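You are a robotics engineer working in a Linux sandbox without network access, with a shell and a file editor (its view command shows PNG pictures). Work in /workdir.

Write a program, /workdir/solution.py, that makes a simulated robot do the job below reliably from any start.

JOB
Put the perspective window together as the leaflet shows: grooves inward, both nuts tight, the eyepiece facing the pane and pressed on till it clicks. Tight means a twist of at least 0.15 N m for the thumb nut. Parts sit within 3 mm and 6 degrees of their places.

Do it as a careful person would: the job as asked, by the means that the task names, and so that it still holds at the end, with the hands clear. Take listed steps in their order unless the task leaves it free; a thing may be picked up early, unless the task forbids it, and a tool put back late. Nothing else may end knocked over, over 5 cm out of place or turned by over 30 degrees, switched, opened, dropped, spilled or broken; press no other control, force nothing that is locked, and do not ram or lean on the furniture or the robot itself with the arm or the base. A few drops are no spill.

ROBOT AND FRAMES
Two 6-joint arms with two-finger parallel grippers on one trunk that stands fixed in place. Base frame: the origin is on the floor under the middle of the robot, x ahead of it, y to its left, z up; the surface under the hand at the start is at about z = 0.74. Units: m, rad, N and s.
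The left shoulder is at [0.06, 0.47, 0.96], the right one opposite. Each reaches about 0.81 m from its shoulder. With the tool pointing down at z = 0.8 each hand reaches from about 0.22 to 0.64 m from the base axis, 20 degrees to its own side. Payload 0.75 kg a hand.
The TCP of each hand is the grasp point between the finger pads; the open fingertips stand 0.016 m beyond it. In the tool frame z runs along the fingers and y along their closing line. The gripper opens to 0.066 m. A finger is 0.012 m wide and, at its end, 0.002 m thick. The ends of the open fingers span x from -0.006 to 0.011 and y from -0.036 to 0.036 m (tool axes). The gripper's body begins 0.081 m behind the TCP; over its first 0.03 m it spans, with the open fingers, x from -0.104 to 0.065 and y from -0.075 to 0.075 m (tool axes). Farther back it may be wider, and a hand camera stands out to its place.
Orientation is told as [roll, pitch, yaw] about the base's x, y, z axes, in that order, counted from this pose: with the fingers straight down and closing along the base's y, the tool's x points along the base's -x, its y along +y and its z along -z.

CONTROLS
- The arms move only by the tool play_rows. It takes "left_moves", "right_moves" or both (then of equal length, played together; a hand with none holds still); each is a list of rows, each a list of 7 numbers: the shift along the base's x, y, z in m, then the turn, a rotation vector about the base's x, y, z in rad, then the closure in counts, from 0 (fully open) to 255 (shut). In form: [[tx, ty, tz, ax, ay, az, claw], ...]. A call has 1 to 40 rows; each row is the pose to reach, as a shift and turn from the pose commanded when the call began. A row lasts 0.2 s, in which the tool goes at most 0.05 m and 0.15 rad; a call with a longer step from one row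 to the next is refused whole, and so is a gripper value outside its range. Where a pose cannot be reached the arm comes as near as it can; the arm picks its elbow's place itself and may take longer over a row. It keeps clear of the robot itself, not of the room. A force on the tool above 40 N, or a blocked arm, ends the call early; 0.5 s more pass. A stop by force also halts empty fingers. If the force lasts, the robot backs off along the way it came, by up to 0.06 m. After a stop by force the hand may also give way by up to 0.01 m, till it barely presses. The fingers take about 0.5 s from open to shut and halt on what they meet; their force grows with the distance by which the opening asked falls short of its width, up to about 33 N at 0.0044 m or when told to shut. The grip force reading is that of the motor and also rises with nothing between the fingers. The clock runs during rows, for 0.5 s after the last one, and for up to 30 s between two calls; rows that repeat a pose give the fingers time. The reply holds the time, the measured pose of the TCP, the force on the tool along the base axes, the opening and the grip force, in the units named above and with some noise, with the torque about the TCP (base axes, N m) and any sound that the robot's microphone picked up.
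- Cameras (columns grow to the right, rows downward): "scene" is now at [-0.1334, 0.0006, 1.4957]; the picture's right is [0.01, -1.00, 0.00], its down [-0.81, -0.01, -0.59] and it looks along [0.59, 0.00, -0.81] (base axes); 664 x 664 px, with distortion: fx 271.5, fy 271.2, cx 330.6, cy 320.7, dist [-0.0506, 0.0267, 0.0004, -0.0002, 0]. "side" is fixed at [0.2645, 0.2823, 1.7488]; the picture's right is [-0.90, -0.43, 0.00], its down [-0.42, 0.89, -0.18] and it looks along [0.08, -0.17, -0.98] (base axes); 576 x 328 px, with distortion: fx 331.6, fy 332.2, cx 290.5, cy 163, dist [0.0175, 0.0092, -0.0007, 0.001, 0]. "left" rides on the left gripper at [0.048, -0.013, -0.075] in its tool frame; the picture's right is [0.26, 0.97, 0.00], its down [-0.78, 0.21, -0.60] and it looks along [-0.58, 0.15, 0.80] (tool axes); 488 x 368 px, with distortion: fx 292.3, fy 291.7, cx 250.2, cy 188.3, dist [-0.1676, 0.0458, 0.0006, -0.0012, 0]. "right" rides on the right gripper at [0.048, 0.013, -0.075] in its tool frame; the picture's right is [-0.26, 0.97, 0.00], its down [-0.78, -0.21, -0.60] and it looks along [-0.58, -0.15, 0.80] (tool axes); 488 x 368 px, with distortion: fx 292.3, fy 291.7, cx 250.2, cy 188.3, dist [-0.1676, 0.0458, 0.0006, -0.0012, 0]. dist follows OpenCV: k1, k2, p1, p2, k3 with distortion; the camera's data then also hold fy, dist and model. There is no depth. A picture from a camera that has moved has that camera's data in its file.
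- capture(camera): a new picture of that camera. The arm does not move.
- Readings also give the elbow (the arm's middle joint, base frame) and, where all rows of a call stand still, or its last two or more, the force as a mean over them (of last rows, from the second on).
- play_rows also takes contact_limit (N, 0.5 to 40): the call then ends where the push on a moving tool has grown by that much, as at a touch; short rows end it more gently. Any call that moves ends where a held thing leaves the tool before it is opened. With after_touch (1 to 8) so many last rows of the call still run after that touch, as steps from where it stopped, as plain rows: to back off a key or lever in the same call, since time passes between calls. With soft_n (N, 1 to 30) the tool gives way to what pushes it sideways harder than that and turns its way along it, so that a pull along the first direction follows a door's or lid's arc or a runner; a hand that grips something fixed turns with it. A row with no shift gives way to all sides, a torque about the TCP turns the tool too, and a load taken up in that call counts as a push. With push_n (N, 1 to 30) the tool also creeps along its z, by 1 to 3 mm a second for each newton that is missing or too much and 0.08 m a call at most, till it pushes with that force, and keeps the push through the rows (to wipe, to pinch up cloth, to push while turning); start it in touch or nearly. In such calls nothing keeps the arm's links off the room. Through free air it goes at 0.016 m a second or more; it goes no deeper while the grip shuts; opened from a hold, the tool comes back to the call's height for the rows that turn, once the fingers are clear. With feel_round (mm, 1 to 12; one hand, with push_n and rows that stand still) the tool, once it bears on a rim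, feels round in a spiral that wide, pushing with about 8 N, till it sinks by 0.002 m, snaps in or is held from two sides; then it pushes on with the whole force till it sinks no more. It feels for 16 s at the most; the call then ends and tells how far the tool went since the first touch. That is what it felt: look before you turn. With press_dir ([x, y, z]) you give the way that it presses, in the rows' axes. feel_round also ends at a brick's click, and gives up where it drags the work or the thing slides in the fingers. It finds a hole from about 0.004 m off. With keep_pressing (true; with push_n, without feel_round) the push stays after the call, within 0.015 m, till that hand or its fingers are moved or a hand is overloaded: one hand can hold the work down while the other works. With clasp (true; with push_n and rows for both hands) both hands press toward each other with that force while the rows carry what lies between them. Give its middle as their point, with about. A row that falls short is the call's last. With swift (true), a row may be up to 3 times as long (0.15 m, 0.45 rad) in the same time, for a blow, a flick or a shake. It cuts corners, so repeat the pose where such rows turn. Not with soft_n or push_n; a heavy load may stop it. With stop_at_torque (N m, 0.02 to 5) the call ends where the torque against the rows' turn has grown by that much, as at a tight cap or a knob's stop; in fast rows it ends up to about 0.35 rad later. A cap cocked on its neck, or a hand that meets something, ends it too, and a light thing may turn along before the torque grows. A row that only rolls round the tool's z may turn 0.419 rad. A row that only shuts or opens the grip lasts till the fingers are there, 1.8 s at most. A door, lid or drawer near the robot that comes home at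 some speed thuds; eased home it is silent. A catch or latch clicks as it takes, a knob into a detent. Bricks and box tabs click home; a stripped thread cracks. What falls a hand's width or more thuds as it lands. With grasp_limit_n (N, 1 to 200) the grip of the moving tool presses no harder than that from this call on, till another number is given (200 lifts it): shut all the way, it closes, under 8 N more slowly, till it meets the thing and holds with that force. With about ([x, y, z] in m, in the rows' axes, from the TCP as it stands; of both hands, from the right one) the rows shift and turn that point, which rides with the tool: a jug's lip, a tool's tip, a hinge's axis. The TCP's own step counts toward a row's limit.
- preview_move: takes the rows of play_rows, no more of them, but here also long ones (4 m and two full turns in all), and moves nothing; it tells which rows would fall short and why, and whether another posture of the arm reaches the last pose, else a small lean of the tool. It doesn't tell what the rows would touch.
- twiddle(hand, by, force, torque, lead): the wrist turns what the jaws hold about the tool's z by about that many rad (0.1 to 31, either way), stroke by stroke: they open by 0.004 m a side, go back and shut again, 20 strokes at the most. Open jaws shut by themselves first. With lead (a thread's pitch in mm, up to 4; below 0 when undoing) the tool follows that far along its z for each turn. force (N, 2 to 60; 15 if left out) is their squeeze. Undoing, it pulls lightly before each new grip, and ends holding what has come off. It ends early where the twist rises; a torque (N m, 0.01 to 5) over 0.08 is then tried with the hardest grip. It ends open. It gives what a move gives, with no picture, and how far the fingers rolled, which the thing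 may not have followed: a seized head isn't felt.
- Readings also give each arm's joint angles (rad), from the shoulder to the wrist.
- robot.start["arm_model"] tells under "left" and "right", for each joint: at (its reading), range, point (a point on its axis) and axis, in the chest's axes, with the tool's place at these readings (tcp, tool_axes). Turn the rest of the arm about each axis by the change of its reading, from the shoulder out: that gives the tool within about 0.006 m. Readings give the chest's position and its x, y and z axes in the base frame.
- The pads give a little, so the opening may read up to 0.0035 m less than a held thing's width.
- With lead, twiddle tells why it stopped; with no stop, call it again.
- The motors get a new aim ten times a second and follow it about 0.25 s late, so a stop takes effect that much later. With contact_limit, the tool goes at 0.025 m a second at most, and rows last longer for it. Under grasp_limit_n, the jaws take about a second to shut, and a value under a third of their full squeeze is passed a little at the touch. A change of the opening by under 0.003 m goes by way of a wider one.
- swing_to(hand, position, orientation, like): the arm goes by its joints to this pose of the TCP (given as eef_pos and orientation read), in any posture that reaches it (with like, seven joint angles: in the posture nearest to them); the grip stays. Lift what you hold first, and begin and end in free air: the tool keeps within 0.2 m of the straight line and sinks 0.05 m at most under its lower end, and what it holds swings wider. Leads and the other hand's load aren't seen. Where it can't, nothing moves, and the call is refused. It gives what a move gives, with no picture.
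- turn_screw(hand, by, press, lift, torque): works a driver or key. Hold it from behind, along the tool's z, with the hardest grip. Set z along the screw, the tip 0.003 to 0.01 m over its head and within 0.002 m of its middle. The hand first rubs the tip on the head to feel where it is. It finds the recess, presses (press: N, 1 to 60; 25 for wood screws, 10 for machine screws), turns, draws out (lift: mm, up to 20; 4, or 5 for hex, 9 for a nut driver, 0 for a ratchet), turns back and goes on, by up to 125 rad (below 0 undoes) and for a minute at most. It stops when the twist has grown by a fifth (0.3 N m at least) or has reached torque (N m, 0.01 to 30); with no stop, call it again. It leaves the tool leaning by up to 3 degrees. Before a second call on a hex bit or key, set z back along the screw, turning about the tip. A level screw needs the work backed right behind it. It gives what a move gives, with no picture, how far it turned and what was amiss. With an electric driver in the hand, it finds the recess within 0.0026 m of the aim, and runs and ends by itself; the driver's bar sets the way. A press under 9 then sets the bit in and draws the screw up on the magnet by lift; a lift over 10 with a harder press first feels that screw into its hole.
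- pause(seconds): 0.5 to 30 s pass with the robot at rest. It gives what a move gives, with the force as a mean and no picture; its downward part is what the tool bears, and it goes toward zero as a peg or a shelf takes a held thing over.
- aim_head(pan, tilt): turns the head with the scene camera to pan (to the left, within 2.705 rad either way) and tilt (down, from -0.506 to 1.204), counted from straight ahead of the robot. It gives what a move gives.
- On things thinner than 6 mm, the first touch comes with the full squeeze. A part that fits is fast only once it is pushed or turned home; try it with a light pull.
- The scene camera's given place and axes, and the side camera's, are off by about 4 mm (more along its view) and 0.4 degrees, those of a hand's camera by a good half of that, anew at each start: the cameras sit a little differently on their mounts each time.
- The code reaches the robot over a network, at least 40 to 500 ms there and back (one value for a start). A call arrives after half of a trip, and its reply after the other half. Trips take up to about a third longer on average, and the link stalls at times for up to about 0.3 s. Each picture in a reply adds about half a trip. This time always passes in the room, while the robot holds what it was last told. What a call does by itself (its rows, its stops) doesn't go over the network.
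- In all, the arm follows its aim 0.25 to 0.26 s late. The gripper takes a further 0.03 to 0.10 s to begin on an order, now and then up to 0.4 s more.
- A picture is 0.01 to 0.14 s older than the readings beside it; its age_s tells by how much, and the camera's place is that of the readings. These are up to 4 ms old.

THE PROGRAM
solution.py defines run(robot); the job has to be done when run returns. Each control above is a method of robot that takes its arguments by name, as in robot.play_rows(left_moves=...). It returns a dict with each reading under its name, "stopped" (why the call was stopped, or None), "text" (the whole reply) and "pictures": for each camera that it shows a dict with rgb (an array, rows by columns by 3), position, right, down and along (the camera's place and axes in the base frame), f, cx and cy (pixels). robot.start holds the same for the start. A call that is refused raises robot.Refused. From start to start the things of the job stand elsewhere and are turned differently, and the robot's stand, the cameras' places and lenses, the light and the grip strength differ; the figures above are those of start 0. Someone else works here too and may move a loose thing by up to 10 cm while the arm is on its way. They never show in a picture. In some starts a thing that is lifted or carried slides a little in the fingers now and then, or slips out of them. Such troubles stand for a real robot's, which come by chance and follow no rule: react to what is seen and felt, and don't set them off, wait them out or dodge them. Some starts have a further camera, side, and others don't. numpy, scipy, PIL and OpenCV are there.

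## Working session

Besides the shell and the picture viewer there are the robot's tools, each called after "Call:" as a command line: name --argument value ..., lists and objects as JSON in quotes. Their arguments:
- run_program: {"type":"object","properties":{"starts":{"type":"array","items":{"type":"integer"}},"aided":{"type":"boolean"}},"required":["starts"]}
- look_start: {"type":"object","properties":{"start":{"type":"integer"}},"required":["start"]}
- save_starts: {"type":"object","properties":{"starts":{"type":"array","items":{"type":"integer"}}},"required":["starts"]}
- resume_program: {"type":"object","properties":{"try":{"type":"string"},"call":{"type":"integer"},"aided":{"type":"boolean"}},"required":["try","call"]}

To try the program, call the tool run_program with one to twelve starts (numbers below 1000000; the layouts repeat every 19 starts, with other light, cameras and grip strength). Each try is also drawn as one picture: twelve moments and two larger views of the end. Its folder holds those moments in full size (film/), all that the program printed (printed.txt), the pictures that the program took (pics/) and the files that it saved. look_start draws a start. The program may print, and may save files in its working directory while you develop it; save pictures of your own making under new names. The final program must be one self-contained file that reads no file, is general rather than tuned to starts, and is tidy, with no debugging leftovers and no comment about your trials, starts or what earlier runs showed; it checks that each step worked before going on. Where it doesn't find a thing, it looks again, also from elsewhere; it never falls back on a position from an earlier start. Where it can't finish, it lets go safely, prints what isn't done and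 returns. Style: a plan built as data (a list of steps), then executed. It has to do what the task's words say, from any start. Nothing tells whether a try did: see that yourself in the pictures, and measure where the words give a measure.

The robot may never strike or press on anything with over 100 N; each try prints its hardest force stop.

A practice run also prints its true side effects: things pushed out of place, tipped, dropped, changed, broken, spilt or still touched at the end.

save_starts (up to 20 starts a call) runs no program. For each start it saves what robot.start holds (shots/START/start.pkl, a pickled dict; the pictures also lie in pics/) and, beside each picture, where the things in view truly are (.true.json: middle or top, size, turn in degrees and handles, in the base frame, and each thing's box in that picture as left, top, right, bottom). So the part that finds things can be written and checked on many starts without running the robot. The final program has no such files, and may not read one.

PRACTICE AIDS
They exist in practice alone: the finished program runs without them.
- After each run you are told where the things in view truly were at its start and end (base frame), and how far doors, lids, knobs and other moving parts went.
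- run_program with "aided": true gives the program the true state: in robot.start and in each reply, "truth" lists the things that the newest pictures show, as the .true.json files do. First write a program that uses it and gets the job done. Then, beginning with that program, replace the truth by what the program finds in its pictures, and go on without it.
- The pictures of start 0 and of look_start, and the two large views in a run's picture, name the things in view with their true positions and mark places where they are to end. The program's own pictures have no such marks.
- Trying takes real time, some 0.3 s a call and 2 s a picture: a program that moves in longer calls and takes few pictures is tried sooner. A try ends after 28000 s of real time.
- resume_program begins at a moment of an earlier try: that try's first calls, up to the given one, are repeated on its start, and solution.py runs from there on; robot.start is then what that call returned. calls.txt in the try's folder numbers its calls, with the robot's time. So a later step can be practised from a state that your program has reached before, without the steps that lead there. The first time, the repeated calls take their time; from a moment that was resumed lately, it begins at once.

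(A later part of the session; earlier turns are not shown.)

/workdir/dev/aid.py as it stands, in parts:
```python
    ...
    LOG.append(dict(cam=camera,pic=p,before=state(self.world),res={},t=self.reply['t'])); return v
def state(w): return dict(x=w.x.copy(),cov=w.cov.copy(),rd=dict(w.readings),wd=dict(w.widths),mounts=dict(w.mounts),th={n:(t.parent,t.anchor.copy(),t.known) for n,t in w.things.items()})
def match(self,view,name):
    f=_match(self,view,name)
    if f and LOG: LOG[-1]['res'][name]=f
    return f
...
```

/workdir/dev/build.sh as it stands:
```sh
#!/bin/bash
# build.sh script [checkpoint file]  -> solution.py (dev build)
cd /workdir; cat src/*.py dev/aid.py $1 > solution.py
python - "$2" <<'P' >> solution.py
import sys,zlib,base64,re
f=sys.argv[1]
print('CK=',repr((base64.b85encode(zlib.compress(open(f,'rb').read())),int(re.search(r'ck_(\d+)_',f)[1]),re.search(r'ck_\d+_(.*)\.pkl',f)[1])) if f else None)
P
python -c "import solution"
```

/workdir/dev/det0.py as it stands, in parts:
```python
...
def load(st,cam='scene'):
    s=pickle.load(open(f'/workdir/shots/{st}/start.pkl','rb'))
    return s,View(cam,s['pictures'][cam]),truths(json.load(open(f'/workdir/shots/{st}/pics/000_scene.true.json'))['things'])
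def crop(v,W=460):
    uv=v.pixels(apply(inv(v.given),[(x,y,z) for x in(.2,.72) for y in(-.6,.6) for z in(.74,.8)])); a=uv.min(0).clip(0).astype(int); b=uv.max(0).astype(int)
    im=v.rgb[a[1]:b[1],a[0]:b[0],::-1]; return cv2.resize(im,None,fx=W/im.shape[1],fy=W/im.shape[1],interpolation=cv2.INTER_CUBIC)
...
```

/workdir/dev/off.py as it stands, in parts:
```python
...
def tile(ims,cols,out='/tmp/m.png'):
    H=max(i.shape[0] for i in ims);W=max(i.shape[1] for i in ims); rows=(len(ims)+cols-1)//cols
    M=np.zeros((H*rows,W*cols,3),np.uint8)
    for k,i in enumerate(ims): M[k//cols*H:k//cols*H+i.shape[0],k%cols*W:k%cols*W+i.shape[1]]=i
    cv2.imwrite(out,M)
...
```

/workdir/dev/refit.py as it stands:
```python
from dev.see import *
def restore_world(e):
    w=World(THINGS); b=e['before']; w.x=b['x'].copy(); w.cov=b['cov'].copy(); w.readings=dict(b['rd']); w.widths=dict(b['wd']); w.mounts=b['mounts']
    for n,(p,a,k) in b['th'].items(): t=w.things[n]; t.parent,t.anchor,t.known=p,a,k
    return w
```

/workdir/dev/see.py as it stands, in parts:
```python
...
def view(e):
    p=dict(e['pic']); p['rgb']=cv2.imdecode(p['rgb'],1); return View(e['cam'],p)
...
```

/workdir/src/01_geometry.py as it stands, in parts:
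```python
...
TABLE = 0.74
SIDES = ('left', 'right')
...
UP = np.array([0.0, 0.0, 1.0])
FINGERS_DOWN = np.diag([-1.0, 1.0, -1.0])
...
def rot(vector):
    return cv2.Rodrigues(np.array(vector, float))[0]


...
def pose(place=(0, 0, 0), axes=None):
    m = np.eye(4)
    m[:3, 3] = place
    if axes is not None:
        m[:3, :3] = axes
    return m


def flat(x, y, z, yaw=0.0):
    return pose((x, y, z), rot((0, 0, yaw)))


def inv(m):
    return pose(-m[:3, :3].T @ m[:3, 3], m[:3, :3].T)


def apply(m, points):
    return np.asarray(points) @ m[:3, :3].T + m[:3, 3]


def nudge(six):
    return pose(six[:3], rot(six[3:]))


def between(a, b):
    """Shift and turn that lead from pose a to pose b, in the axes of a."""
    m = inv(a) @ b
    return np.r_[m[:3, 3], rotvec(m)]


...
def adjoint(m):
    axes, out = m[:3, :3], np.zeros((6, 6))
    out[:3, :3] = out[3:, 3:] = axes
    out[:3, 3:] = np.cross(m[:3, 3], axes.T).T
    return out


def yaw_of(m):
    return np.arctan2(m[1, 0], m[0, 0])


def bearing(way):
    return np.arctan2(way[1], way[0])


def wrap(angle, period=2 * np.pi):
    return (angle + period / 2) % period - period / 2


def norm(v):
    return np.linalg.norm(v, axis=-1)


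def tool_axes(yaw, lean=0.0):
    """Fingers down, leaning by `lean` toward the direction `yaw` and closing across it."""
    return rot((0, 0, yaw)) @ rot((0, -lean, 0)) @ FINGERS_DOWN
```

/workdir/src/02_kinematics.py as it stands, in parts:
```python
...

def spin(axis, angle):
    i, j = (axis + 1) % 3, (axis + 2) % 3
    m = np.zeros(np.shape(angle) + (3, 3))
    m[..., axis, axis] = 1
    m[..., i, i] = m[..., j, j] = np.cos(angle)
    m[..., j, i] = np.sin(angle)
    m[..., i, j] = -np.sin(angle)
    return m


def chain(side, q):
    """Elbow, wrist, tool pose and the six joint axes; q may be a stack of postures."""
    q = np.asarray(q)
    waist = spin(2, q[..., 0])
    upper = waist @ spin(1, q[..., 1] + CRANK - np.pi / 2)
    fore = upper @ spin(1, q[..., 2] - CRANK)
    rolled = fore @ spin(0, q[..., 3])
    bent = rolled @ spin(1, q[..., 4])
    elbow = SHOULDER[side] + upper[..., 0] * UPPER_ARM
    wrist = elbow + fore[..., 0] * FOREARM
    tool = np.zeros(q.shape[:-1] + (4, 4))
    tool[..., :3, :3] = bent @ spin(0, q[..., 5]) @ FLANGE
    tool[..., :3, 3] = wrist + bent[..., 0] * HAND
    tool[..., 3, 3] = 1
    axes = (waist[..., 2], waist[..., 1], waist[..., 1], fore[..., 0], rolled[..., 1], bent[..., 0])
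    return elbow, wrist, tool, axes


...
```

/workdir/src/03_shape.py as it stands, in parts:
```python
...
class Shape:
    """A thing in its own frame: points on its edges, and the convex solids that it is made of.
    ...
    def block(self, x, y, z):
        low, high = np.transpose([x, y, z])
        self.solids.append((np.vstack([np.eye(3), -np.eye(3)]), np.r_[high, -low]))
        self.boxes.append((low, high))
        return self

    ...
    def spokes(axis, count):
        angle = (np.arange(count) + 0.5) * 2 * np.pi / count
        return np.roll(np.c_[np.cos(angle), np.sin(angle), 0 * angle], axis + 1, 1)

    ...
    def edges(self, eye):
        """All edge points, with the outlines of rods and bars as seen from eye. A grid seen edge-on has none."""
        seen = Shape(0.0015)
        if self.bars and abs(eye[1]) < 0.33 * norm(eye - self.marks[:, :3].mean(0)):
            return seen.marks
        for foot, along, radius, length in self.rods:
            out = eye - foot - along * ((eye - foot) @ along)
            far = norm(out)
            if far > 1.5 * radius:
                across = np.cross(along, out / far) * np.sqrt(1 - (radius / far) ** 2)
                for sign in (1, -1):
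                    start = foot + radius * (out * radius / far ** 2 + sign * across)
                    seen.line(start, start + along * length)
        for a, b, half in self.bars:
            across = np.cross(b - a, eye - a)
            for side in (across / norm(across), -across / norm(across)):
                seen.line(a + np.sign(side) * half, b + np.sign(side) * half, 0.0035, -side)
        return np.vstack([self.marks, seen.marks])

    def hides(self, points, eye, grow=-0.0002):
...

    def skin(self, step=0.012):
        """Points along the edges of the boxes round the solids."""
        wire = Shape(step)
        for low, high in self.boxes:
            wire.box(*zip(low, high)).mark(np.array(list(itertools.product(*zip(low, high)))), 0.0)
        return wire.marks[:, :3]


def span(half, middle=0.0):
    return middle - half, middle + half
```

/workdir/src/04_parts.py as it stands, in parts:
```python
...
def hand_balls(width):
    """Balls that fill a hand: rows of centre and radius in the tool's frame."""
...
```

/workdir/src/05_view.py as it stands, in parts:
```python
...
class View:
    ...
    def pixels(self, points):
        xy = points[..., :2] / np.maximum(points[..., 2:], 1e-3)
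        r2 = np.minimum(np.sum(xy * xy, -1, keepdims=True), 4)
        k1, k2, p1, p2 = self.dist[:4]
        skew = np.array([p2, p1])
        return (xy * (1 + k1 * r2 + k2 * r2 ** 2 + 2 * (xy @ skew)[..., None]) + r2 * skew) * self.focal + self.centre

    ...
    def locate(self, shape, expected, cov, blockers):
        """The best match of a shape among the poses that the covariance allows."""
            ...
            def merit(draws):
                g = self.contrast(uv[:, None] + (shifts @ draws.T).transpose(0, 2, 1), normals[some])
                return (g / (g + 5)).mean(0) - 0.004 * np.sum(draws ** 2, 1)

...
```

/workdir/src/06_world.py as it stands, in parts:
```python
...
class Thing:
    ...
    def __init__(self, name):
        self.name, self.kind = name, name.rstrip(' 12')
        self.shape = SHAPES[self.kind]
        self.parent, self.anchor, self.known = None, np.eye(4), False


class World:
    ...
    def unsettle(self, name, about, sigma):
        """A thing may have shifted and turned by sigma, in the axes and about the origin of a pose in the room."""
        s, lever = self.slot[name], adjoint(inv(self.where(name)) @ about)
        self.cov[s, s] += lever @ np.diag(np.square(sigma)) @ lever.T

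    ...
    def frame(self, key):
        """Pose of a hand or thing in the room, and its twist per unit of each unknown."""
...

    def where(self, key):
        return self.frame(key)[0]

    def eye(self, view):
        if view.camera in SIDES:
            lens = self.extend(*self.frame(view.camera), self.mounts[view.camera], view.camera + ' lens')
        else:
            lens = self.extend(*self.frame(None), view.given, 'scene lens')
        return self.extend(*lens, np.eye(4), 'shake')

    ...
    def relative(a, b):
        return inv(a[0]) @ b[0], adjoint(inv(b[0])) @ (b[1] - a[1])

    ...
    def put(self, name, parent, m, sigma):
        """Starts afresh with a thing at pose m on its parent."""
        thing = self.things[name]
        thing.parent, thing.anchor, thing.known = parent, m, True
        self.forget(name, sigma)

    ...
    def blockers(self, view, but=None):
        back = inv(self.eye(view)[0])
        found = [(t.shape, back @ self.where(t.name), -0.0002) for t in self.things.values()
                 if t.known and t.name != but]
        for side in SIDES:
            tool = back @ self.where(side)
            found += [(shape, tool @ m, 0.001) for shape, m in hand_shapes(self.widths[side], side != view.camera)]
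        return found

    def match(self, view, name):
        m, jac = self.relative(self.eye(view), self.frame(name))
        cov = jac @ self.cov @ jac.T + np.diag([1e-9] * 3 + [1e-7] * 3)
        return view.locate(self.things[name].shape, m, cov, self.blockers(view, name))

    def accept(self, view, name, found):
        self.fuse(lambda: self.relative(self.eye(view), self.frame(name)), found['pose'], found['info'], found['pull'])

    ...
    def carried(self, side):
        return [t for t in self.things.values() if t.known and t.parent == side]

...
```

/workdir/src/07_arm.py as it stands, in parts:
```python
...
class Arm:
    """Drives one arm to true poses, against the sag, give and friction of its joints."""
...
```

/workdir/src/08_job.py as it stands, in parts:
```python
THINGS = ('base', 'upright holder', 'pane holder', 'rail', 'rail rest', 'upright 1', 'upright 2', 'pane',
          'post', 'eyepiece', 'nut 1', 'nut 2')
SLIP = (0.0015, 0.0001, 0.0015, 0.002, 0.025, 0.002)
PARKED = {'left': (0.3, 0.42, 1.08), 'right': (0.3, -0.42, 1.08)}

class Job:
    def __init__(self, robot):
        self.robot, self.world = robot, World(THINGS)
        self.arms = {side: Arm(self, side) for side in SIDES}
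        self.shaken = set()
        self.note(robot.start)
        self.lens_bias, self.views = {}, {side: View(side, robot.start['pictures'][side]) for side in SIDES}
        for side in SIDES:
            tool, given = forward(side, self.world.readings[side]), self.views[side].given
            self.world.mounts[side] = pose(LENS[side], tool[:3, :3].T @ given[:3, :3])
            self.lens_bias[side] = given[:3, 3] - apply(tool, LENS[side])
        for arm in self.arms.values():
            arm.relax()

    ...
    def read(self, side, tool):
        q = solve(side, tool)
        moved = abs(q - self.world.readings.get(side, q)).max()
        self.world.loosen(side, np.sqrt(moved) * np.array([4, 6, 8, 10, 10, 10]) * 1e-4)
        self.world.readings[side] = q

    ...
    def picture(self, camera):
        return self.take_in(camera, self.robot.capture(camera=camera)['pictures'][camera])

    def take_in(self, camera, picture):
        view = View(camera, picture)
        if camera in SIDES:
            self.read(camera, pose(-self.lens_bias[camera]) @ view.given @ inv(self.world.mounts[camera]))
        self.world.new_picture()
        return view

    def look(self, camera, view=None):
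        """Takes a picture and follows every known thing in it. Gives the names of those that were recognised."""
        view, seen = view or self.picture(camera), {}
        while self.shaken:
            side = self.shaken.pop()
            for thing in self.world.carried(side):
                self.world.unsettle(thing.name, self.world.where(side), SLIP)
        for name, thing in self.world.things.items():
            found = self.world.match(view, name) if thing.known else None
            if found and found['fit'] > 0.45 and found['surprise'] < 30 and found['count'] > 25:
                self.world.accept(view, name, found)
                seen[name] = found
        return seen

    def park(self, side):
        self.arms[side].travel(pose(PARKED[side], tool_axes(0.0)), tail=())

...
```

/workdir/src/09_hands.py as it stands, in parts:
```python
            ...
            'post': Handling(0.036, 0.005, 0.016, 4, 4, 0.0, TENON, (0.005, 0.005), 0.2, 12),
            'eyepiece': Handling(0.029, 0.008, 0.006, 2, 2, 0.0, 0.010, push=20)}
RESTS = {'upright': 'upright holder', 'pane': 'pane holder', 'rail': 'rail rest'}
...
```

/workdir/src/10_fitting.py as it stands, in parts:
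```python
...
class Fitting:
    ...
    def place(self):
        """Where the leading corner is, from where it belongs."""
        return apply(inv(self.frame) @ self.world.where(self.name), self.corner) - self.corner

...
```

View /tmp/m.png

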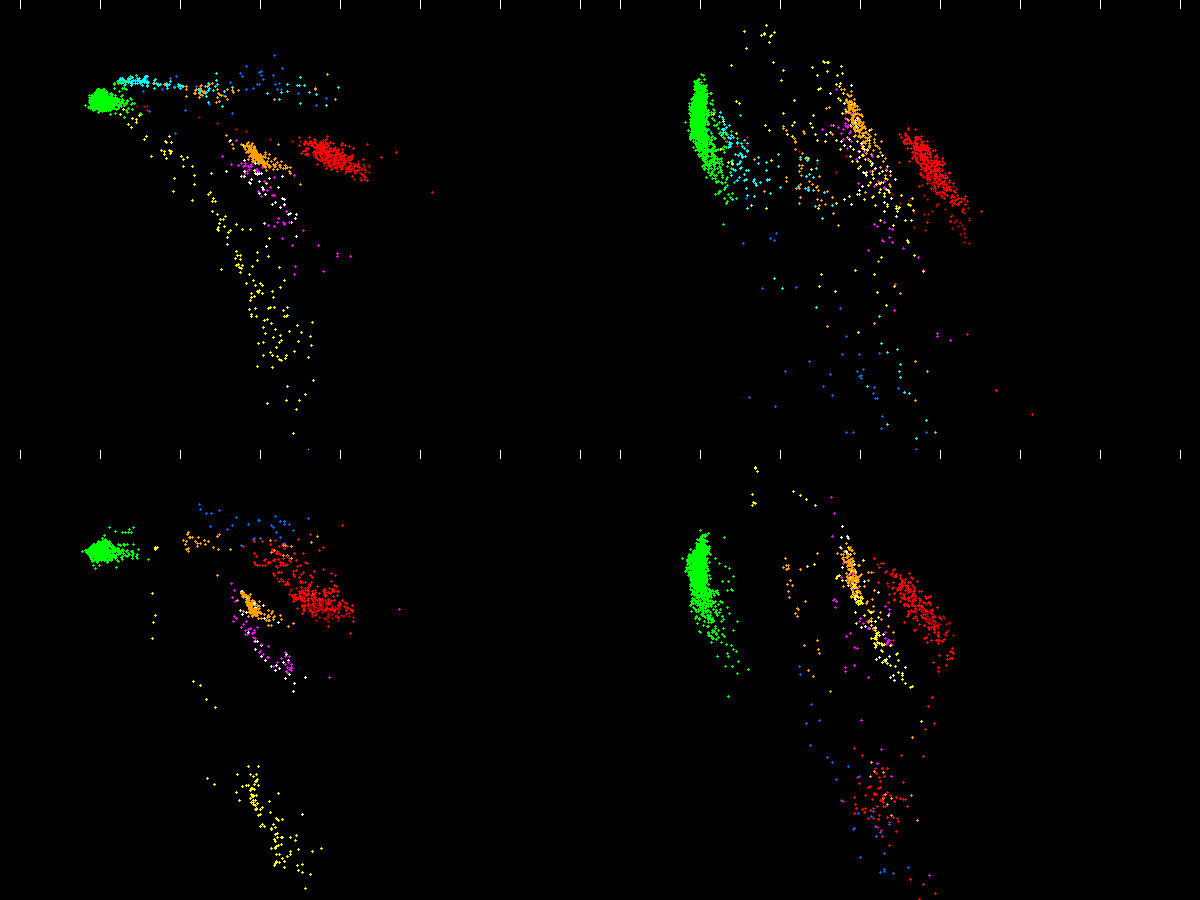

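```bash
cd /workdir && python - <<'E'
import re
p='src/04_parts.py'; s=open(p).read()
s=s.replace('''SHAPES = {'base\'''','''def leaflet_shape():
    """A board that leans back toward +y."""
    s = Shape()
    for k in range(9):
        s.block(span(0.21), (0.015 * k - 0.097, 0.015 * k - 0.08), (0.03 * k, 0.03 * k + 0.03))
    return s


SHAPES = {'leaflet': leaflet_shape(), 'base\'''')
open(p,'w').write(s)
p='src/03_shape.py'; s=open(p).read()
s=s.replace('''    def skin(self''','''    def core(self, count):
        """Points spread through the solids."""
        rng = np.random.default_rng(0)
        points = np.vstack([rng.uniform(low, high, (int(np.prod(np.sort(high - low)[1:]) * 2e6) + 1, 3)) for low, high in self.boxes])
        if self.solids:
            points = points[self.hides(points, points[0] + 1e-9, 0) if False else
                            np.any([(points @ planes.T < limits).all(1) for planes, limits in self.solids], 0)]
        return rng.permutation(points)[:count]

    def skin(self''').replace('''self.hides(points, points[0] + 1e-9, 0) if False else
                            ''','')
open(p,'w').write(s)
E
git init -q 2>/dev/null; printf 'runs/\nshots/\nstart0/\n__pycache__/\nsolution.py\n' > .gitignore; git add -A >/dev/null; git -c user.name=x -c user.email=x commit -qm wip; 
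mv src/10_fitting.py src/11_fitting.py; mv src/09_hands.py src/10_hands.py
cat > src/09_search.py <<'E'
# ---------------------------------------------------------------- finding things by their colours

# Log red and blue against green, and log brightness, all counted from the table's.
PALETTE = {'table': [(0, 0, 0.15), (0, 0, -0.15), (0.04, 0, -0.35), (0.08, -0.02, -0.55)],
           'pale': [(0.25, -0.16, 0), (0.36, -0.2, 0.2), (0.4, -0.27, -0.05), (0.45, -0.35, -0.35), (0.47, -0.52, -0.55), (0.55, -0.6, -0.9)],
           'red': [(0.52, -0.2, -0.1), (0.58, -0.25, -0.35), (0.66, -0.3, -0.65), (0.75, -0.35, -1.0)],
           'brass': [(0.12, -0.35, 0.55), (0.27, -0.6, 0.3), (0.28, -0.65, -0.2), (0.38, -0.9, 0), (0.45, -1.1, -0.5), (0.5, -1.0, -0.9)],
           'dark': [(0.2, 0.05, -1.0), (0.35, 0.08, -1.1), (0.3, 0.08, -1.5), (0.5, 0.05, -1.6)],
           'glass': [(0.1, 0.1, -0.05), (0.17, 0.1, -0.35), (0.28, 0.05, -0.3)],
           'white': [(0.16, 0.1, 0.7), (0.18, 0.08, 0.4)]}
MATERIAL = {'base': 'red', 'rail': 'red', 'nut': 'brass', 'eyepiece': 'dark', 'pane': 'glass', 'leaflet': 'white'}
REGION = ((0.12, 0.9), (-0.75, 0.75))


def flats(x, y, z, yaw):
    x, y, yaw = np.broadcast_arrays(x, y, yaw)
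    m = np.zeros(x.shape + (4, 4))
    m[..., :3, :3], m[..., 0, 3], m[..., 1, 3], m[..., 2, 3], m[..., 3, 3] = spin(2, yaw), x, y, z, 1
    return m


def apply_all(poses, points):
    return points @ poses[..., :3, :3].swapaxes(-1, -2) + poses[..., None, :3, 3]


def grid(*ranges):
    return [a.ravel() for a in np.meshgrid(*(np.arange(*r) for r in ranges))]


class Chart:
    """A picture sorted into materials, less what is accounted for."""

    def __init__(self, view, eye):
        self.view, self.back = view, inv(eye)
        logs = np.log(cv2.GaussianBlur(view.rgb.astype(np.float32), (0, 0), 0.6) + 8)
        tones = np.dstack([logs[..., 0] - logs[..., 1], logs[..., 2] - logs[..., 1], logs.mean(2)])
        x, y = grid((0.33, 0.66, 0.01), (-0.5, 0.5, 0.01))
        samples = tones[self.at(np.c_[x, y, 0 * x + TABLE])]
        samples = samples[samples[:, 0] < np.percentile(samples[:, 0], 15) + 0.04]
        shades = [(name, shade) for name, group in PALETTE.items() for shade in group]
        scale = np.array([1 / 0.055, 1 / 0.1, 1 / 0.25])
        apart = cdist((tones - np.median(samples, 0)).reshape(-1, 3) * scale, [shade * scale for _, shade in shades])
        names = np.array([name for name, _ in shades] + ['other'])
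        self.material = names[np.where(apart.min(1) < 3.5, apart.argmin(1), -1)].reshape(tones.shape[:2])
        self.open = np.zeros(tones.shape[:2], np.uint8)
        self.open[1:-1, 1:-1] = 1

    def at(self, points):
        uv = np.clip(self.view.pixels(apply(self.back, points)).round(), 0, self.view.size - 1).astype(int)
        return uv[..., 1], uv[..., 0]

    def cover(self, points, margin):
        """Marks the convex hull of some points as accounted for."""
        points = apply(self.back, points)
        points = points[points[:, 2] > 0.02]
        if len(points) > 2:
            hull = cv2.convexHull(np.clip(self.view.pixels(points), -3000, 3000).round().astype(np.int32))
            cv2.fillConvexPoly(self.open, hull, 0)
            cv2.polylines(self.open, [hull], True, 0, 1 + 2 * int(margin * self.view.focal[0] / points[:, 2].mean() + 0.5))

    def table(self):
        """The outline of the table top, as half planes."""
        x, y = grid((*REGION[0], 0.005), (*REGION[1], 0.005))
        top = (self.material == 'table')[self.at(np.c_[x, y, 0 * x + TABLE])].reshape(len(set(y)), -1)
        top = cv2.morphologyEx(top.astype(np.uint8), cv2.MORPH_OPEN, np.ones((5, 5)))
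        _, patches, stats, _ = cv2.connectedComponentsWithStats(top)
        return ConvexHull(np.c_[x, y][patches.ravel() == 1 + stats[1:, cv2.CC_STAT_AREA].argmax()]).equations

    def gain(self, material):
        return np.select([self.material == material, self.material == 'table'], [1, -1], -0.2).astype(np.float32) * self.open

    def search(self, members, height, places, turns):
        """The poses among the places in which a group of (kind, pose) shows its colours best, with their scores."""
        probes = [(self.gain(MATERIAL.get(kind, 'pale')), apply(m, SHAPES[kind].core(80 if k == 0 else 25)))
                  for k, (kind, m) in enumerate(members)]
        gain, core = max(probes, key=lambda probe: (probe[0] > 0).any() * np.ptp(probe[1][:, 0]))
        size = norm(core[:, :2]).max()
        near = np.mean(gain[self.at(places[:, None] + core[:24] * (0.4, 0.4, 1) + height * UP)] > 0, 1)
        places = places[np.argsort(-near)[:min(500, (near > 0.2).sum())]]
        poses = flats(places[:, :1], places[:, 1:2], TABLE + height, turns).reshape(-1, 4, 4)
        scores = np.hstack([g[self.at(apply_all(poses, points))] for g, points in probes]).mean(1) if len(poses) else np.zeros(0)
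        if size < 0.02:
            ring = Shape.spokes(2, 16) * (0.015 + core[:, 2].max() / 2) + core.mean(0)
            scores -= np.mean(gain[self.at(apply_all(poses, ring))] > 0, 1)
        found = []
        for k in np.argsort(-scores)[:2000]:
            if scores[k] > 0.25 and len(found) < 4 and all(abs(between(m, poses[k])) @ [1, 1, 0, 0, 0, size * (size > 0.02)] > 0.03 for m, _ in found):
                found.append((poses[k], scores[k]))
        return found


E
cat > dev/det2.py <<'E'
from dev.det0 import *
COL={'table':(0,120,0),'pale':(100,200,255),'red':(0,0,200),'brass':(0,255,255),'dark':(0,0,0),'glass':(255,200,0),'white':(255,255,255),'other':(200,0,200)}
def paint(ch):
    im=np.zeros(ch.material.shape+(3,),np.uint8)
    for k,c in COL.items(): im[ch.material==k]=c
    im[ch.open==0]=im[ch.open==0]//3+60
    return im
if __name__=='__main__':
    ims=[]
    for st in map(int,sys.argv[2:]):
        s,v,tr=load(st,sys.argv[1]); ch=Chart(v,v.given); v.rgb=paint(ch)[...,::-1]; ims.append(crop(v,650) if sys.argv[1]=='scene' else v.rgb[...,::-1])
    tile(ims,3)
E
cat > dev/null.py <<'E'
E
dev/build.sh dev/null.py && python dev/det2.py scene 0 1 2 3 7 11 12 14 16 17 18 8
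```

```text
bash: git: command not found
bash: git: command not found
```

View /tmp/m.png

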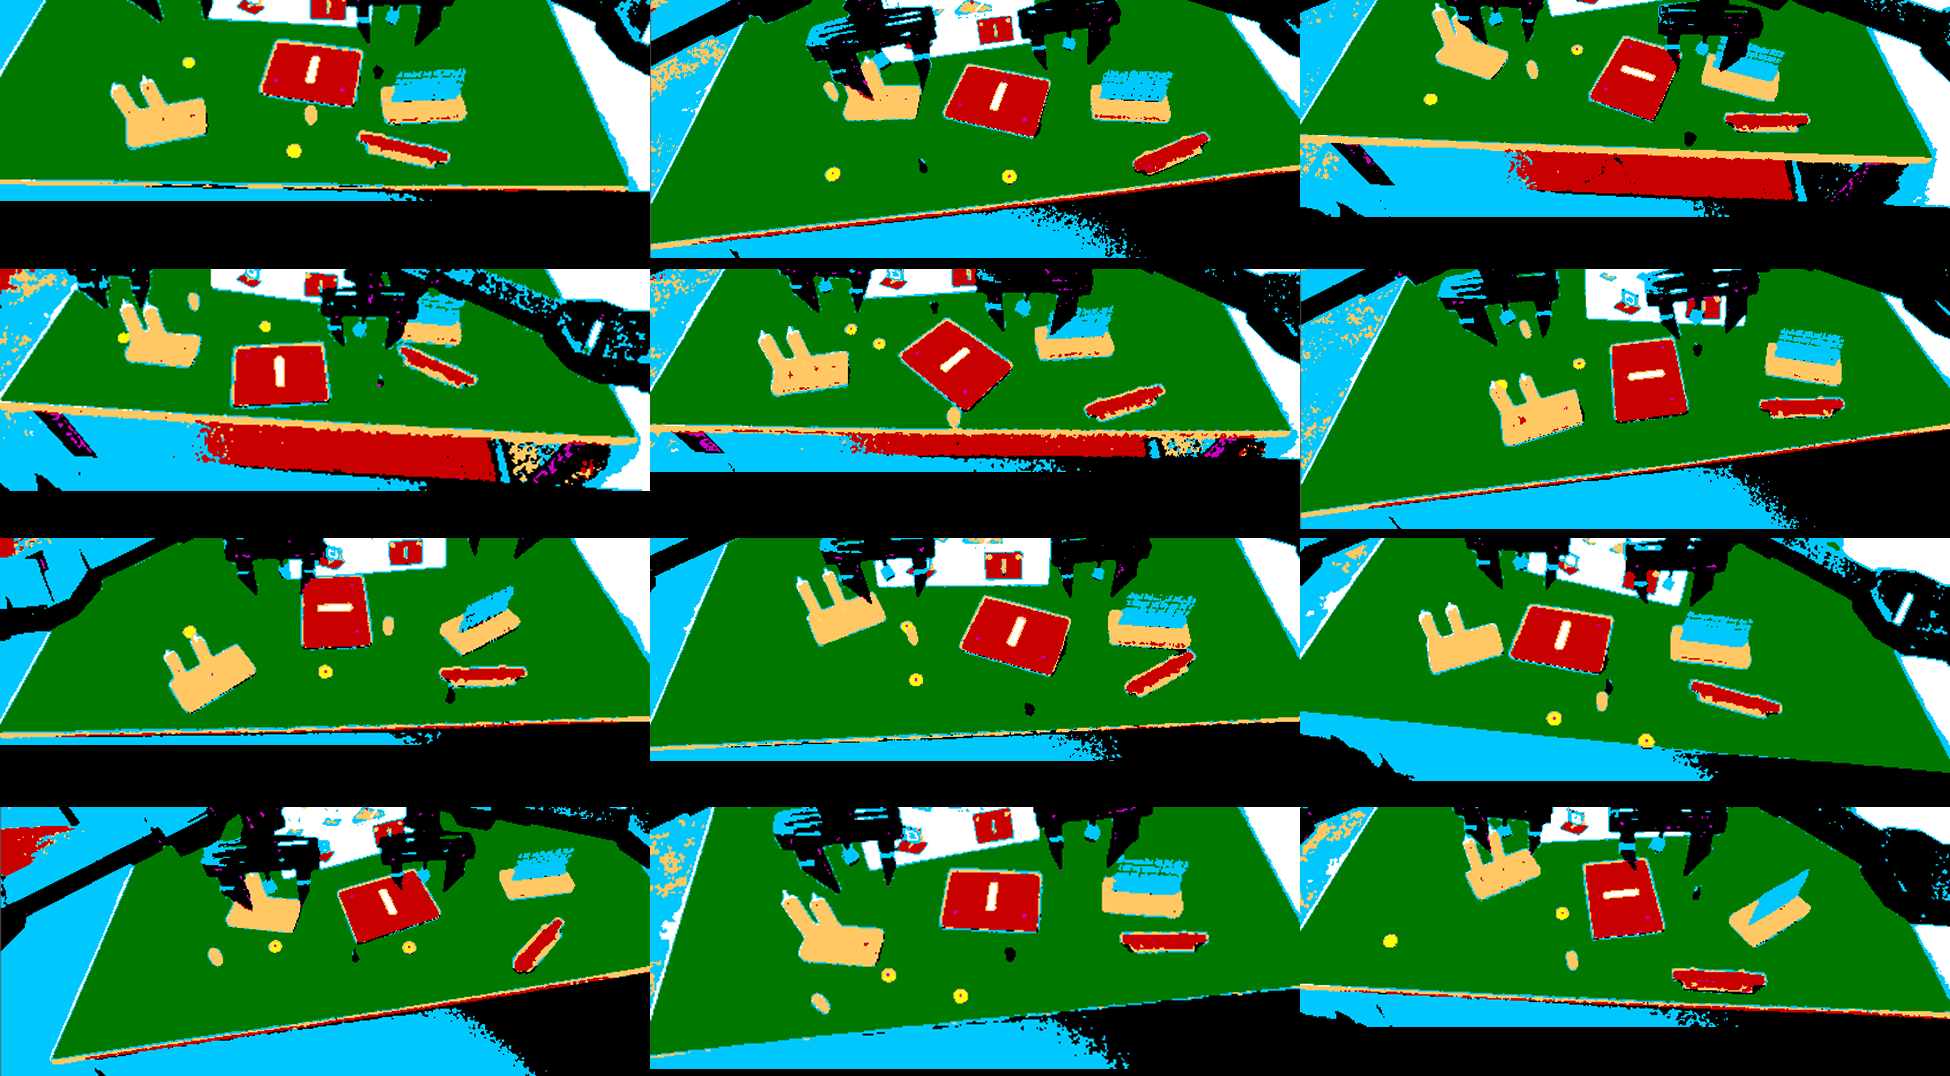

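```bash
cd /workdir && mkdir -p bak && cp -r src bak/src_0630 && python - <<'E'
import re
# geometry helpers
p='src/01_geometry.py'; s=open(p).read()
s=s.replace('''def flat(x, y, z, yaw=0.0):
    return pose((x, y, z), rot((0, 0, yaw)))
''','''def spin(axis, angle):
    i, j = (axis + 1) % 3, (axis + 2) % 3
    m = np.zeros(np.shape(angle) + (3, 3))
    m[..., axis, axis] = 1
    m[..., i, i] = m[..., j, j] = np.cos(angle)
    m[..., j, i] = np.sin(angle)
    m[..., i, j] = -np.sin(angle)
    return m


def flat(x, y, z, yaw=0.0):
    """An upright pose, or a stack of them."""
    x, y, yaw = np.broadcast_arrays(x, y, yaw)
    m = np.zeros(x.shape + (4, 4))
    m[..., :3, :3], m[..., 0, 3], m[..., 1, 3], m[..., 2, 3], m[..., 3, 3] = spin(2, yaw), x, y, z, 1
    return m


def turned(count, period=2 * np.pi):
    return flat(0, 0, 0, np.arange(count) * period / count)
''').replace('''def nudge(six)''','''def apply_each(poses, points):
    return points @ poses[..., :3, :3].swapaxes(-1, -2) + poses[..., None, :3, 3]


def nudge(six)''').replace('''    return np.arctan2(m[1, 0], m[0, 0])''','''    return np.arctan2(m[..., 1, 0], m[..., 0, 0])''').replace("np.arctan2(way[1], way[0])","np.arctan2(way[..., 1], way[..., 0])").replace('''def tool_axes''','''def grid(*ranges):
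    return [a.ravel() for a in np.meshgrid(*(np.arange(*r) for r in ranges))]


def tool_axes''').replace("return rot((0, 0, yaw)) @ rot((0, -lean, 0)) @ FINGERS_DOWN","return spin(2, yaw) @ spin(1, -lean) @ FINGERS_DOWN")
open(p,'w').write(s)
p='src/02_kinematics.py'; s=open(p).read()
s=s[:s.index('def spin')]+s[s.index('def chain'):]
open(p,'w').write(s)
p='src/06_world.py'; s=open(p).read()
s=s.replace('''        self.parent, self.anchor, self.known = None, np.eye(4), False
''','''        self.core = self.shape.core(80)
        self.parent, self.anchor, self.found = None, np.eye(4), False
        self.guesses = turned(1)  # the turns that are still to be told apart by a close look
''').replace('''    def where(self, key):''','''    def root(self, name):
        parent = self.things[name].parent
        return self.root(parent) if parent in self.things else name

    def known(self):
        return [t for t in self.things.values() if self.things[self.root(t.name)].found]

    def missing(self):
        return [t.name for t in self.things.values() if t.parent is None and not t.found]

    def lose(self, name):
        self.things[name].parent, self.things[name].found = None, False

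    def where(self, key):''').replace("thing.parent, thing.anchor, thing.known = parent, m, True","thing.parent, thing.anchor, thing.found = parent, m, True"
).replace('''for t in self.things.values()
                 if t.known and t.name != but]''','''for t in self.known() if t.name != but]''').replace("return [t for t in self.things.values() if t.known and t.parent == side]","return [t for t in self.things.values() if t.parent == side]"
).replace('''for t in self.things.values()
                if t.known and t.name not in ignore and t.parent not in SIDES]''','''for t in self.known() if t.name not in ignore and t.parent not in SIDES]''')
s=s.replace('''    def match(self, view, name):
        m, jac = self.relative(self.eye(view), self.frame(name))
        cov = jac @ self.cov @ jac.T + np.diag([1e-9] * 3 + [1e-7] * 3)
        return view.locate(self.things[name].shape, m, cov, self.blockers(view, name))
''','''    def match(self, view, name, turn=np.eye(4)):
        m, jac = self.relative(self.eye(view), self.frame(name))
        jac = adjoint(inv(turn)) @ jac
        cov = jac @ self.cov @ jac.T + np.diag([1e-9] * 3 + [1e-7] * 3)
        return view.locate(self.things[name].shape, m @ turn, cov, self.blockers(view, name))

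    def turn(self, name, turn):
        """Takes a thing's frame to be turned, and keeps what is known about its place."""
        thing, s, change = self.things[name], self.slot[name], np.eye(len(self.x))
        thing.anchor, self.x[s], change[s, s] = thing.anchor @ nudge(self.x[s]) @ turn, 0, adjoint(inv(turn))
        self.cov = change @ self.cov @ change.T
''')
open(p,'w').write(s)
E
mv src/08_job.py src/09_job.py; mv src/09_search.py src/08_search.py
python - <<'E'
p='/workdir/src/08_search.py'; s=open(p).read()
s=s[:s.index('def flats')]+s[s.index('class Chart'):s.index('    def search')]
s+='''    def bare(self, points):
        """Of the points in plain sight: their share, and how many of them show the bare table."""
        at = self.at(points)
        return self.open[at].mean(), np.sum(self.open[at] * (self.material[at] == 'table')) / max(self.open[at].sum(), 1)

    def search(self, members, table):
        """Poses on the table in which a group of (thing, pose) shows its colours, with their scores, the best first."""
        probes = [(self.gain(MATERIAL.get(t.kind, 'pale')), apply(m, t.core[:25 if k else 80])) for k, (t, m) in enumerate(members)]
        core = probes[0][1]
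        size = norm(core[:, :2]).max()
        step = 0.003 if size < 0.02 else 0.006 if size < 0.15 else 0.015
        places = np.transpose([*grid((*REGION[0], step), (*REGION[1], step), (TABLE, TABLE + 0.1))])
        places = places[(places[:, :2] @ table[:, :2].T + table[:, 2] < 0.01).all(1)]
        near = sum(np.mean(g[self.at(places[:, None] + points[:12] * (0.4, 0.4, 1))] > 0, 1) for g, points in probes)
        places = places[np.argsort(-near)[:600]]
        poses = flat(places[:, :1], places[:, 1:2], TABLE, np.arange(0, 2 * np.pi, 0.8 if size < 0.02 else 0.1)).reshape(-1, 4, 4)
        scores = np.hstack([g[self.at(apply_each(poses, points))] for g, points in probes]).mean(1)
        if size < 0.02:
            ring = Shape.spokes(2, 16) * (0.015 + core[:, 2].max() / 2) + core.mean(0)
            scores -= np.mean(probes[0][0][self.at(apply_each(poses, ring))] > 0, 1)
        found = []
        while len(found) < 3 and scores.max() > max(0.2, found[0][1] - 0.2 if found else 0):
            best = poses[scores.argmax()]
            alike = (norm(poses[:, :2, 3] - best[:2, 3]) < 0.02 + size / 3) & (size * abs(wrap(yaw_of(poses) - yaw_of(best))) < 0.06)
            top = alike & (scores > scores.max() - 0.03)
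            yaw = yaw_of(best) + wrap(yaw_of(poses[top]) - yaw_of(best)).mean()
            found.append((flat(*poses[top, :3, 3].mean(0), yaw), scores.max()))
            scores[alike] = -1
        return found


'''
open(p,'w').write(s)
p='/workdir/src/09_job.py'; s=open(p).read()
s=s.replace('''THINGS = ('base', 'upright holder', 'pane holder', 'rail', 'rail rest', 'upright 1', 'upright 2', 'pane',
          'post', 'eyepiece', 'nut 1', 'nut 2')
''','''THINGS = ('base', 'upright holder', 'pane holder', 'rail rest', 'leaflet', 'rail', 'upright 1', 'upright 2', 'pane',
          'nut 1', 'nut 2', 'post', 'eyepiece')
KIT = {'upright 1': ('upright holder', flat(0, 0, 0.008, -np.pi / 2)), 'pane': ('pane holder', flat(0, 0, 0.006)),
       'upright 2': ('upright holder', flat(-0.055, 0, 0.008, -np.pi / 2)), 'rail': ('rail rest', flat(0, 0, 0.014))}
GUESSES = {'base': turned(2), 'upright': turned(4), 'post': turned(6, np.pi / 2), 'eyepiece': turned(10, np.pi)}
''').replace('''        self.shaken = set()
''','''        self.shaken, self.table = set(), None
        for name, (holder, m) in KIT.items():
            self.world.put(name, holder, m, (0.001, 0.001, 0.0003, 0.008, 0.008, 0.015))
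            self.world.things[name].guesses = GUESSES.get(self.world.things[name].kind, turned(1))
''')
a=s.index('    def look('); b=s.index('    def park(')
s=s[:a]+'''    def follow(self, view, thing):
        """Matches a thing against a picture and, if it is recognised, takes that in."""
        world = self.world
        close = view.camera in SIDES and norm((inv(world.eye(view)[0]) @ world.where(thing.name))[:3, 3]) < 0.4
        tried = [(world.match(view, thing.name, turn), turn) for turn in thing.guesses[:None if close else 1]]
        tried = sorted((t for t in tried if t[0]), key=lambda t: -merit(t[0]))
        if not tried or not recognised(tried[0][0]) or (len(thing.guesses) > 4 and not close):
            return None
        world.turn(thing.name, tried[0][1])
        world.accept(view, thing.name, tried[0][0])
        return tried[0][0]

    def chart(self, view):
        chart, world = Chart(view, self.world.eye(view)[0]), self.world
        for side in SIDES:
            balls = hand_balls(world.widths[side])
            for part in (balls[:, 2] < -0.07, (balls[:, 1] > 0) & (balls[:, 2] > -0.07), (balls[:, 1] < 0) & (balls[:, 2] > -0.07))[side == view.camera:]:
                points = balls[part, None, :3] + balls[part, None, 3:] * np.vstack([np.eye(3), -np.eye(3)])
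                chart.cover(apply(world.where(side), points.reshape(-1, 3)), 0.003 if side == view.camera else 0.02)
        return chart

    def find(self, chart, name):
        """Searches a picture for a missing thing with what rides on it."""
        world, view, thing = self.world, chart.view, self.world.things[name]
        riders = [(t, inv(world.where(name)) @ world.where(t.name)) for t in world.things.values() if t.parent == name]
        options = []
        for m, score in chart.search([(thing, np.eye(4)), *riders], self.table):
            world.put(name, None, m, (0.006, 0.006, 0.0002, 0.002, 0.002, 0.12 if thing.kind in GUESSES else 0.06))
            found = world.match(view, name)
            options.append((score + (merit(found) if found else 0), m, score, found))
        world.lose(name)
        if options:
            _, m, score, found = max(options, key=lambda option: option[0])
            world.put(name, None, m, (0.006, 0.006, 0.0002, 0.002, 0.002, 0.12 if thing.kind in GUESSES else 0.06))
            thing.guesses = GUESSES.get(thing.kind, turned(1))
            self.follow(view, thing)
            return score, found and found['fit'], [round(o[0], 2) for o in options]

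    def account_for(self, chart, names):
        for thing in self.world.known():
            if self.world.root(thing.name) in names:
                for box in thing.shape.boxes:
                    chart.cover(apply(self.world.where(thing.name), list(itertools.product(*zip(*box)))), 0.003)

    def look(self, camera, view=None):
        """Takes a picture and follows every known thing in it. Gives the names of those that were recognised."""
        view = view or self.picture(camera)
        while self.shaken:
            side = self.shaken.pop()
            for thing in self.world.carried(side):
                self.world.unsettle(thing.name, self.world.where(side), SLIP)
        seen = {thing.name: self.follow(view, thing) for thing in self.world.known()}
        return {name: found for name, found in seen.items() if found}

'''+s[b:]
s=s.replace('''class Job:''','''def merit(found):
    return found['fit'] - 0.004 * found['surprise']


def recognised(found):
    return found['fit'] > 0.45 and found['surprise'] < 30 and found['count'] > 25


class Job:''')
open(p,'w').write(s)
p='/workdir/src/03_shape.py'; s=open(p).read()
s=s.replace("        if self.bars and abs(eye[1])","        if self.bars and abs(eye[1])")
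open(p,'w').write(s)
E
sed -i 's/t.known/t.found/; s/,t.known)/,t.found)/' dev/aid.py dev/refit.py
sed -i 's/def match(self,view,name):/def match(self,view,name,*a):/; s/f=_match(self,view,name)/f=_match(self,view,name,*a)/; s/if f and LOG: LOG\[-1\]\[.res.\]\[name\]=f/if f and LOG and (name not in LOG[-1]["res"] or f["fit"]>LOG[-1]["res"][name]["fit"]): LOG[-1]["res"][name]=f/' dev/aid.py
cat > dev/det3.py <<'E'
from dev.det2 import *
Arm.relax=lambda s:None
PER={'base':360,'upright holder':360,'pane holder':180,'rail rest':180,'leaflet':360}
for st in map(int,sys.argv[1:]):
    s,v,tr=load(st)
    class R: start=s
    t0=time.time(); job=Job(R); w=job.world; v=job.take_in('scene',s['pictures']['scene']); ch=job.chart(v); job.table=ch.table(); out=''
    for n in w.missing():
        r=job.find(ch,n); job.account_for(ch,[n])
        c=[m for k,m in tr.items() if k.rstrip(' 12')==n.rstrip(' 12')]
        if r is None: out+=f' | {n} NONE'+('' if c else ' (hidden)'); continue
        m=w.where(n)
        if not c: out+=f' | {n} ? {r[0]:.2f}'; continue
        t=min(c,key=lambda t:norm(t[:2,3]-m[:2,3])); e=norm(t[:2,3]-m[:2,3])*1000; a=wrap(np.degrees(yaw_of(m)-yaw_of(t)),PER[n]) if n in PER else 0
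        out+=f' | {n[:3]+n[-1]} {r[0]:.2f}/{r[1] or 0:.2f} {e:.0f}'+(f',{a:.0f}' if n in PER else '')+(' BAD' if e>(15 if n!='leaflet' else 40) or abs(a)>8 else '')
    e=job.table[job.table[:,0]<-.9]
    print(st,f'{time.time()-t0:.0f}s edge {max(e[:,2]/-e[:,0]):.3f}',out)
E
dev/build.sh dev/null.py && (python dev/det3.py 0 1 2 3 4 5 6 7 8 9 > /tmp/a.txt & python dev/det3.py 10 11 12 13 14 15 16 17 18 > /tmp/b.txt; wait; cat /tmp/a.txt /tmp/b.txt)
```

```text
0 31s edge 0.240  | base 0.81/0.93 7,-0 | uprr 0.94/0.84 10,0 | panr 0.68/0.80 9,-1 | rait 0.44/0.71 8,-0 | leaflet ? 1.00 | nut1 1.00/0.95 9 | nut2 0.96/0.82 12 | post 1.00/0.65 10 | eyee 0.85/0.59 8
1 26s edge 0.231  | base 0.84/0.82 6,-1 | uprr 0.38/0.54 42,101 BAD | panr 0.68/0.79 8,-1 | rait 0.29/0.48 682,-12 BAD | leaflet ? 0.93 | nut1 0.99/0.89 4 | nut2 0.91/0.94 5 | post 0.75/0.69 5 | eyee 0.68/0.17 800 BAD
2 21s edge 0.332  | base 0.78/0.83 3,-0 | uprr 0.63/0.92 5,0 | panr 0.36/0.81 10,-1 | rait 0.32/0.58 9,-0 | leaflet ? 0.99 | nut1 0.99/0.91 4 | nut2 0.71/0.85 6 | post 1.00/0.58 2 | eyee 0.93/0.33 2
3 40s edge 0.322  | base 0.83/0.92 14,0 | uprr 0.89/0.88 14,0 | panr 0.48/0.78 22,-2 BAD | rait 0.35/0.60 18,-0 BAD | leaflet ? 1.00 | nut1 0.97/0.78 15 | nut2 0.98/0.65 11 | post 1.00/0.46 15 | eyee 0.50/0.21 406 BAD
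4 29s edge 0.282  | base 0.81/0.88 8,1 | uprr 0.48/0.87 10,1 | panr 0.69/0.84 13,-1 | rait 0.29/0.53 12,0 | leaflet ? 1.00 | nut1 1.00/0.86 10 | nut2 0.88/0.82 9 | post 1.00/0.52 7 | eyee 0.60/0.62 6
5 30s edge 0.235  | base 0.85/0.90 1,-0 | uprr 0.94/0.92 1,1 | panr 0.60/0.70 6,-0 | rait 0.46/0.64 7,-0 | leat 1.00/0.00 304,132 BAD | nut1 0.94/0.96 3 | nut2 0.79/0.86 2 | post 1.00/0.67 1 | eyee 0.38/0.19 509 BAD
6 19s edge 0.235  | base 0.87/0.94 4,-1 | uprr 0.96/0.90 8,-0 | panr 0.70/0.85 4,-1 | rait 0.39/0.60 5,1 | leat 0.95/0.00 289,124 BAD | nut1 0.94/0.96 3 | nut2 0.93/0.93 6 | post 0.94/0.64 11 | eyee 0.90/0.39 9
7 24s edge 0.290  | base 0.88/0.90 11,-0 | uprr 0.95/0.84 10,1 | panr 0.47/0.83 9,0 | rait 0.35/0.66 9,0 | leat 1.00/0.00 148,115 BAD | nut1 0.85/0.83 9 | nut2 0.59/0.82 9 | post 0.97/0.45 7 | eyee 0.76/0.35 7
8 18s edge 0.233  | base 0.61/0.92 5,0 | uprr 0.58/0.92 8,-0 | pane holder ? 0.69 | rail rest NONE | leaflet ? 0.93 | nut1 0.99/0.91 5 | nut2 0.91/0.89 4 | post 0.99/0.65 1 | eyee 0.50/0.41 2
9 22s edge 0.282  | base 0.73/0.91 8,0 | uprr 0.72/0.31 58,129 BAD | panr 0.67/0.74 11,-1 | rait 0.21/0.59 9,-1 | leat 0.97/0.00 57,-105 BAD | nut1 0.93/0.90 5 | nut2 0.75/0.85 4 | post 1.00/0.64 11 | eyee 0.69/0.36 711 BAD
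10 30s edge 0.282  | base 0.64/0.92 6,1 | uprr 0.96/0.90 6,0 | pane holder NONE | rait 0.38/0.71 7,0 | leaflet ? 0.97 | nut1 0.99/0.93 4 | nut2 0.99/0.86 5 | post 1.00/0.60 4 | eyee 0.75/0.48 8
11 24s edge 0.245  | base 0.77/0.92 7,0 | uprr 0.94/0.91 9,-0 | pane holder ? 0.67 | rait 0.23/0.67 7,-0 | leaflet ? 1.00 | nut1 0.81/0.86 9 | nut 2 NONE | post 0.47/0.08 415 BAD | eyee 0.52/0.29 467 BAD
12 22s edge 0.235  | base 0.71/0.85 5,0 | uprr 0.95/0.92 4,0 | panr 0.63/0.76 2,0 | rait 0.42/0.63 1,-0 | leaflet ? 1.00 | nut1 0.91/0.87 2 | nut2 0.39/0.86 3 | post 1.00/0.43 3 | eyee 0.84/0.49 2
13 38s edge 0.271  | base 0.64/0.88 14,0 | uprr 0.96/0.87 9,-0 | panr 0.55/0.77 18,-1 BAD | rait 0.39/0.60 18,-0 BAD | leaflet ? 1.00 | nut1 0.97/0.82 12 | nut2 0.57/0.81 12 | post 1.00/0.62 10 | eyee 0.49/0.33 891 BAD
14 33s edge 0.236  | base 0.79/0.90 2,-0 | uprr 0.67/0.89 2,0 | panr 0.66/0.84 5,-0 | rait 0.44/0.67 4,0 | leat 1.00/0.00 136,129 BAD | nut1 0.90/0.91 4 | nut2 0.61/0.74 4 | post 0.74/0.54 2 | eyee 0.79/0.38 2
15 31s edge 0.228  | base 0.66/0.90 10,-0 | uprr 0.95/0.92 7,0 | panr 0.66/0.82 11,-1 | rait 0.34/0.65 10,-0 | leaflet ? 1.00 | nut1 0.93/0.91 5 | nut2 1.00/0.80 7 | post 1.00/0.70 5 | eyee 0.70/0.30 559 BAD
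16 18s edge 0.216  | base 0.82/0.92 9,1 | uprr 0.94/0.91 11,1 | panr 0.69/0.80 7,-0 | rait 0.37/0.67 8,0 | leaflet ? 1.00 | nut1 0.90/0.85 9 | nut2 0.75/0.79 6 | post 1.00/0.46 5 | eyee 0.86/0.56 9
17 22s edge 0.222  | base 0.68/0.86 13,0 | uprr 0.34/0.69 685,16 BAD | pane holder ? 0.34 | rait 0.36/0.59 23,-1 BAD | leaflet ? 0.87 | nut1 0.79/0.93 16 BAD | nut2 0.67/0.83 18 BAD | post 1.00/0.68 13 | eyee 0.74/0.30 615 BAD
18 19s edge 0.241  | base 0.85/0.93 6,0 | uprr 0.96/0.93 6,0 | panr 0.70/0.75 5,-1 | rait 0.24/0.60 3,1 | leaflet ? 0.99 | nut1 0.99/0.88 7 | nut2 0.72/0.88 7 | post 1.00/0.51 10 | eyee 0.88/0.40 6
```

```bash
cd /workdir && python -m cProfile -s tottime dev/det3.py 0 | head -22 | cut -c1-140
```

```text
0 17s edge 0.240  | base 0.81/0.93 7,-0 | uprr 0.94/0.84 10,0 | panr 0.68/0.80 9,-1 | rait 0.44/0.71 8,-0 | leaflet ? 1.00 | nut1 1.00/0.95 
         871798 function calls (856598 primitive calls) in 17.800 seconds

   Ordered by: internal time

   ncalls  tottime  percall  cumtime  percall filename:lineno(function)
     1890    6.974    0.004    7.610    0.004 solution.py:450(pixels)
     4089    2.704    0.001    2.705    0.001 solution.py:71(apply)
       17    1.926    0.113    1.926    0.113 solution.py:75(apply_each)
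    19518    1.263    0.000    1.263    0.000 {method 'reduce' of 'numpy.ufunc' objects}
        1    0.978    0.978    0.978    0.978 {built-in method scipy.spatial._distance_pybind.cdist_euclidean}
    10376    0.355    0.000    0.355    0.000 _methods.py:98(_clip)
        9    0.258    0.029   13.345    1.483 solution.py:1002(search)
     2146    0.237    0.000    0.484    0.000 solution.py:288(hides)
       13    0.231    0.018    0.309    0.024 solution.py:303(core)
       22    0.221    0.010    1.550    0.070 solution.py:1010(<genexpr>)
      424    0.217    0.001    0.217    0.001 {remap}
     3517    0.207    0.000    0.207    0.000 {method 'astype' of 'numpy.ndarray' objects}
      212    0.168    0.001    0.763    0.004 solution.py:487(contrast)
        4    0.133    0.033    0.198    0.049 solution.py:438(__init__)
       74    0.114    0.002    0.114    0.002 {method 'round' of 'numpy.ndarray' objects}
       72    0.078    0.001    0.789    0.011 solution.py:540(merit)
```

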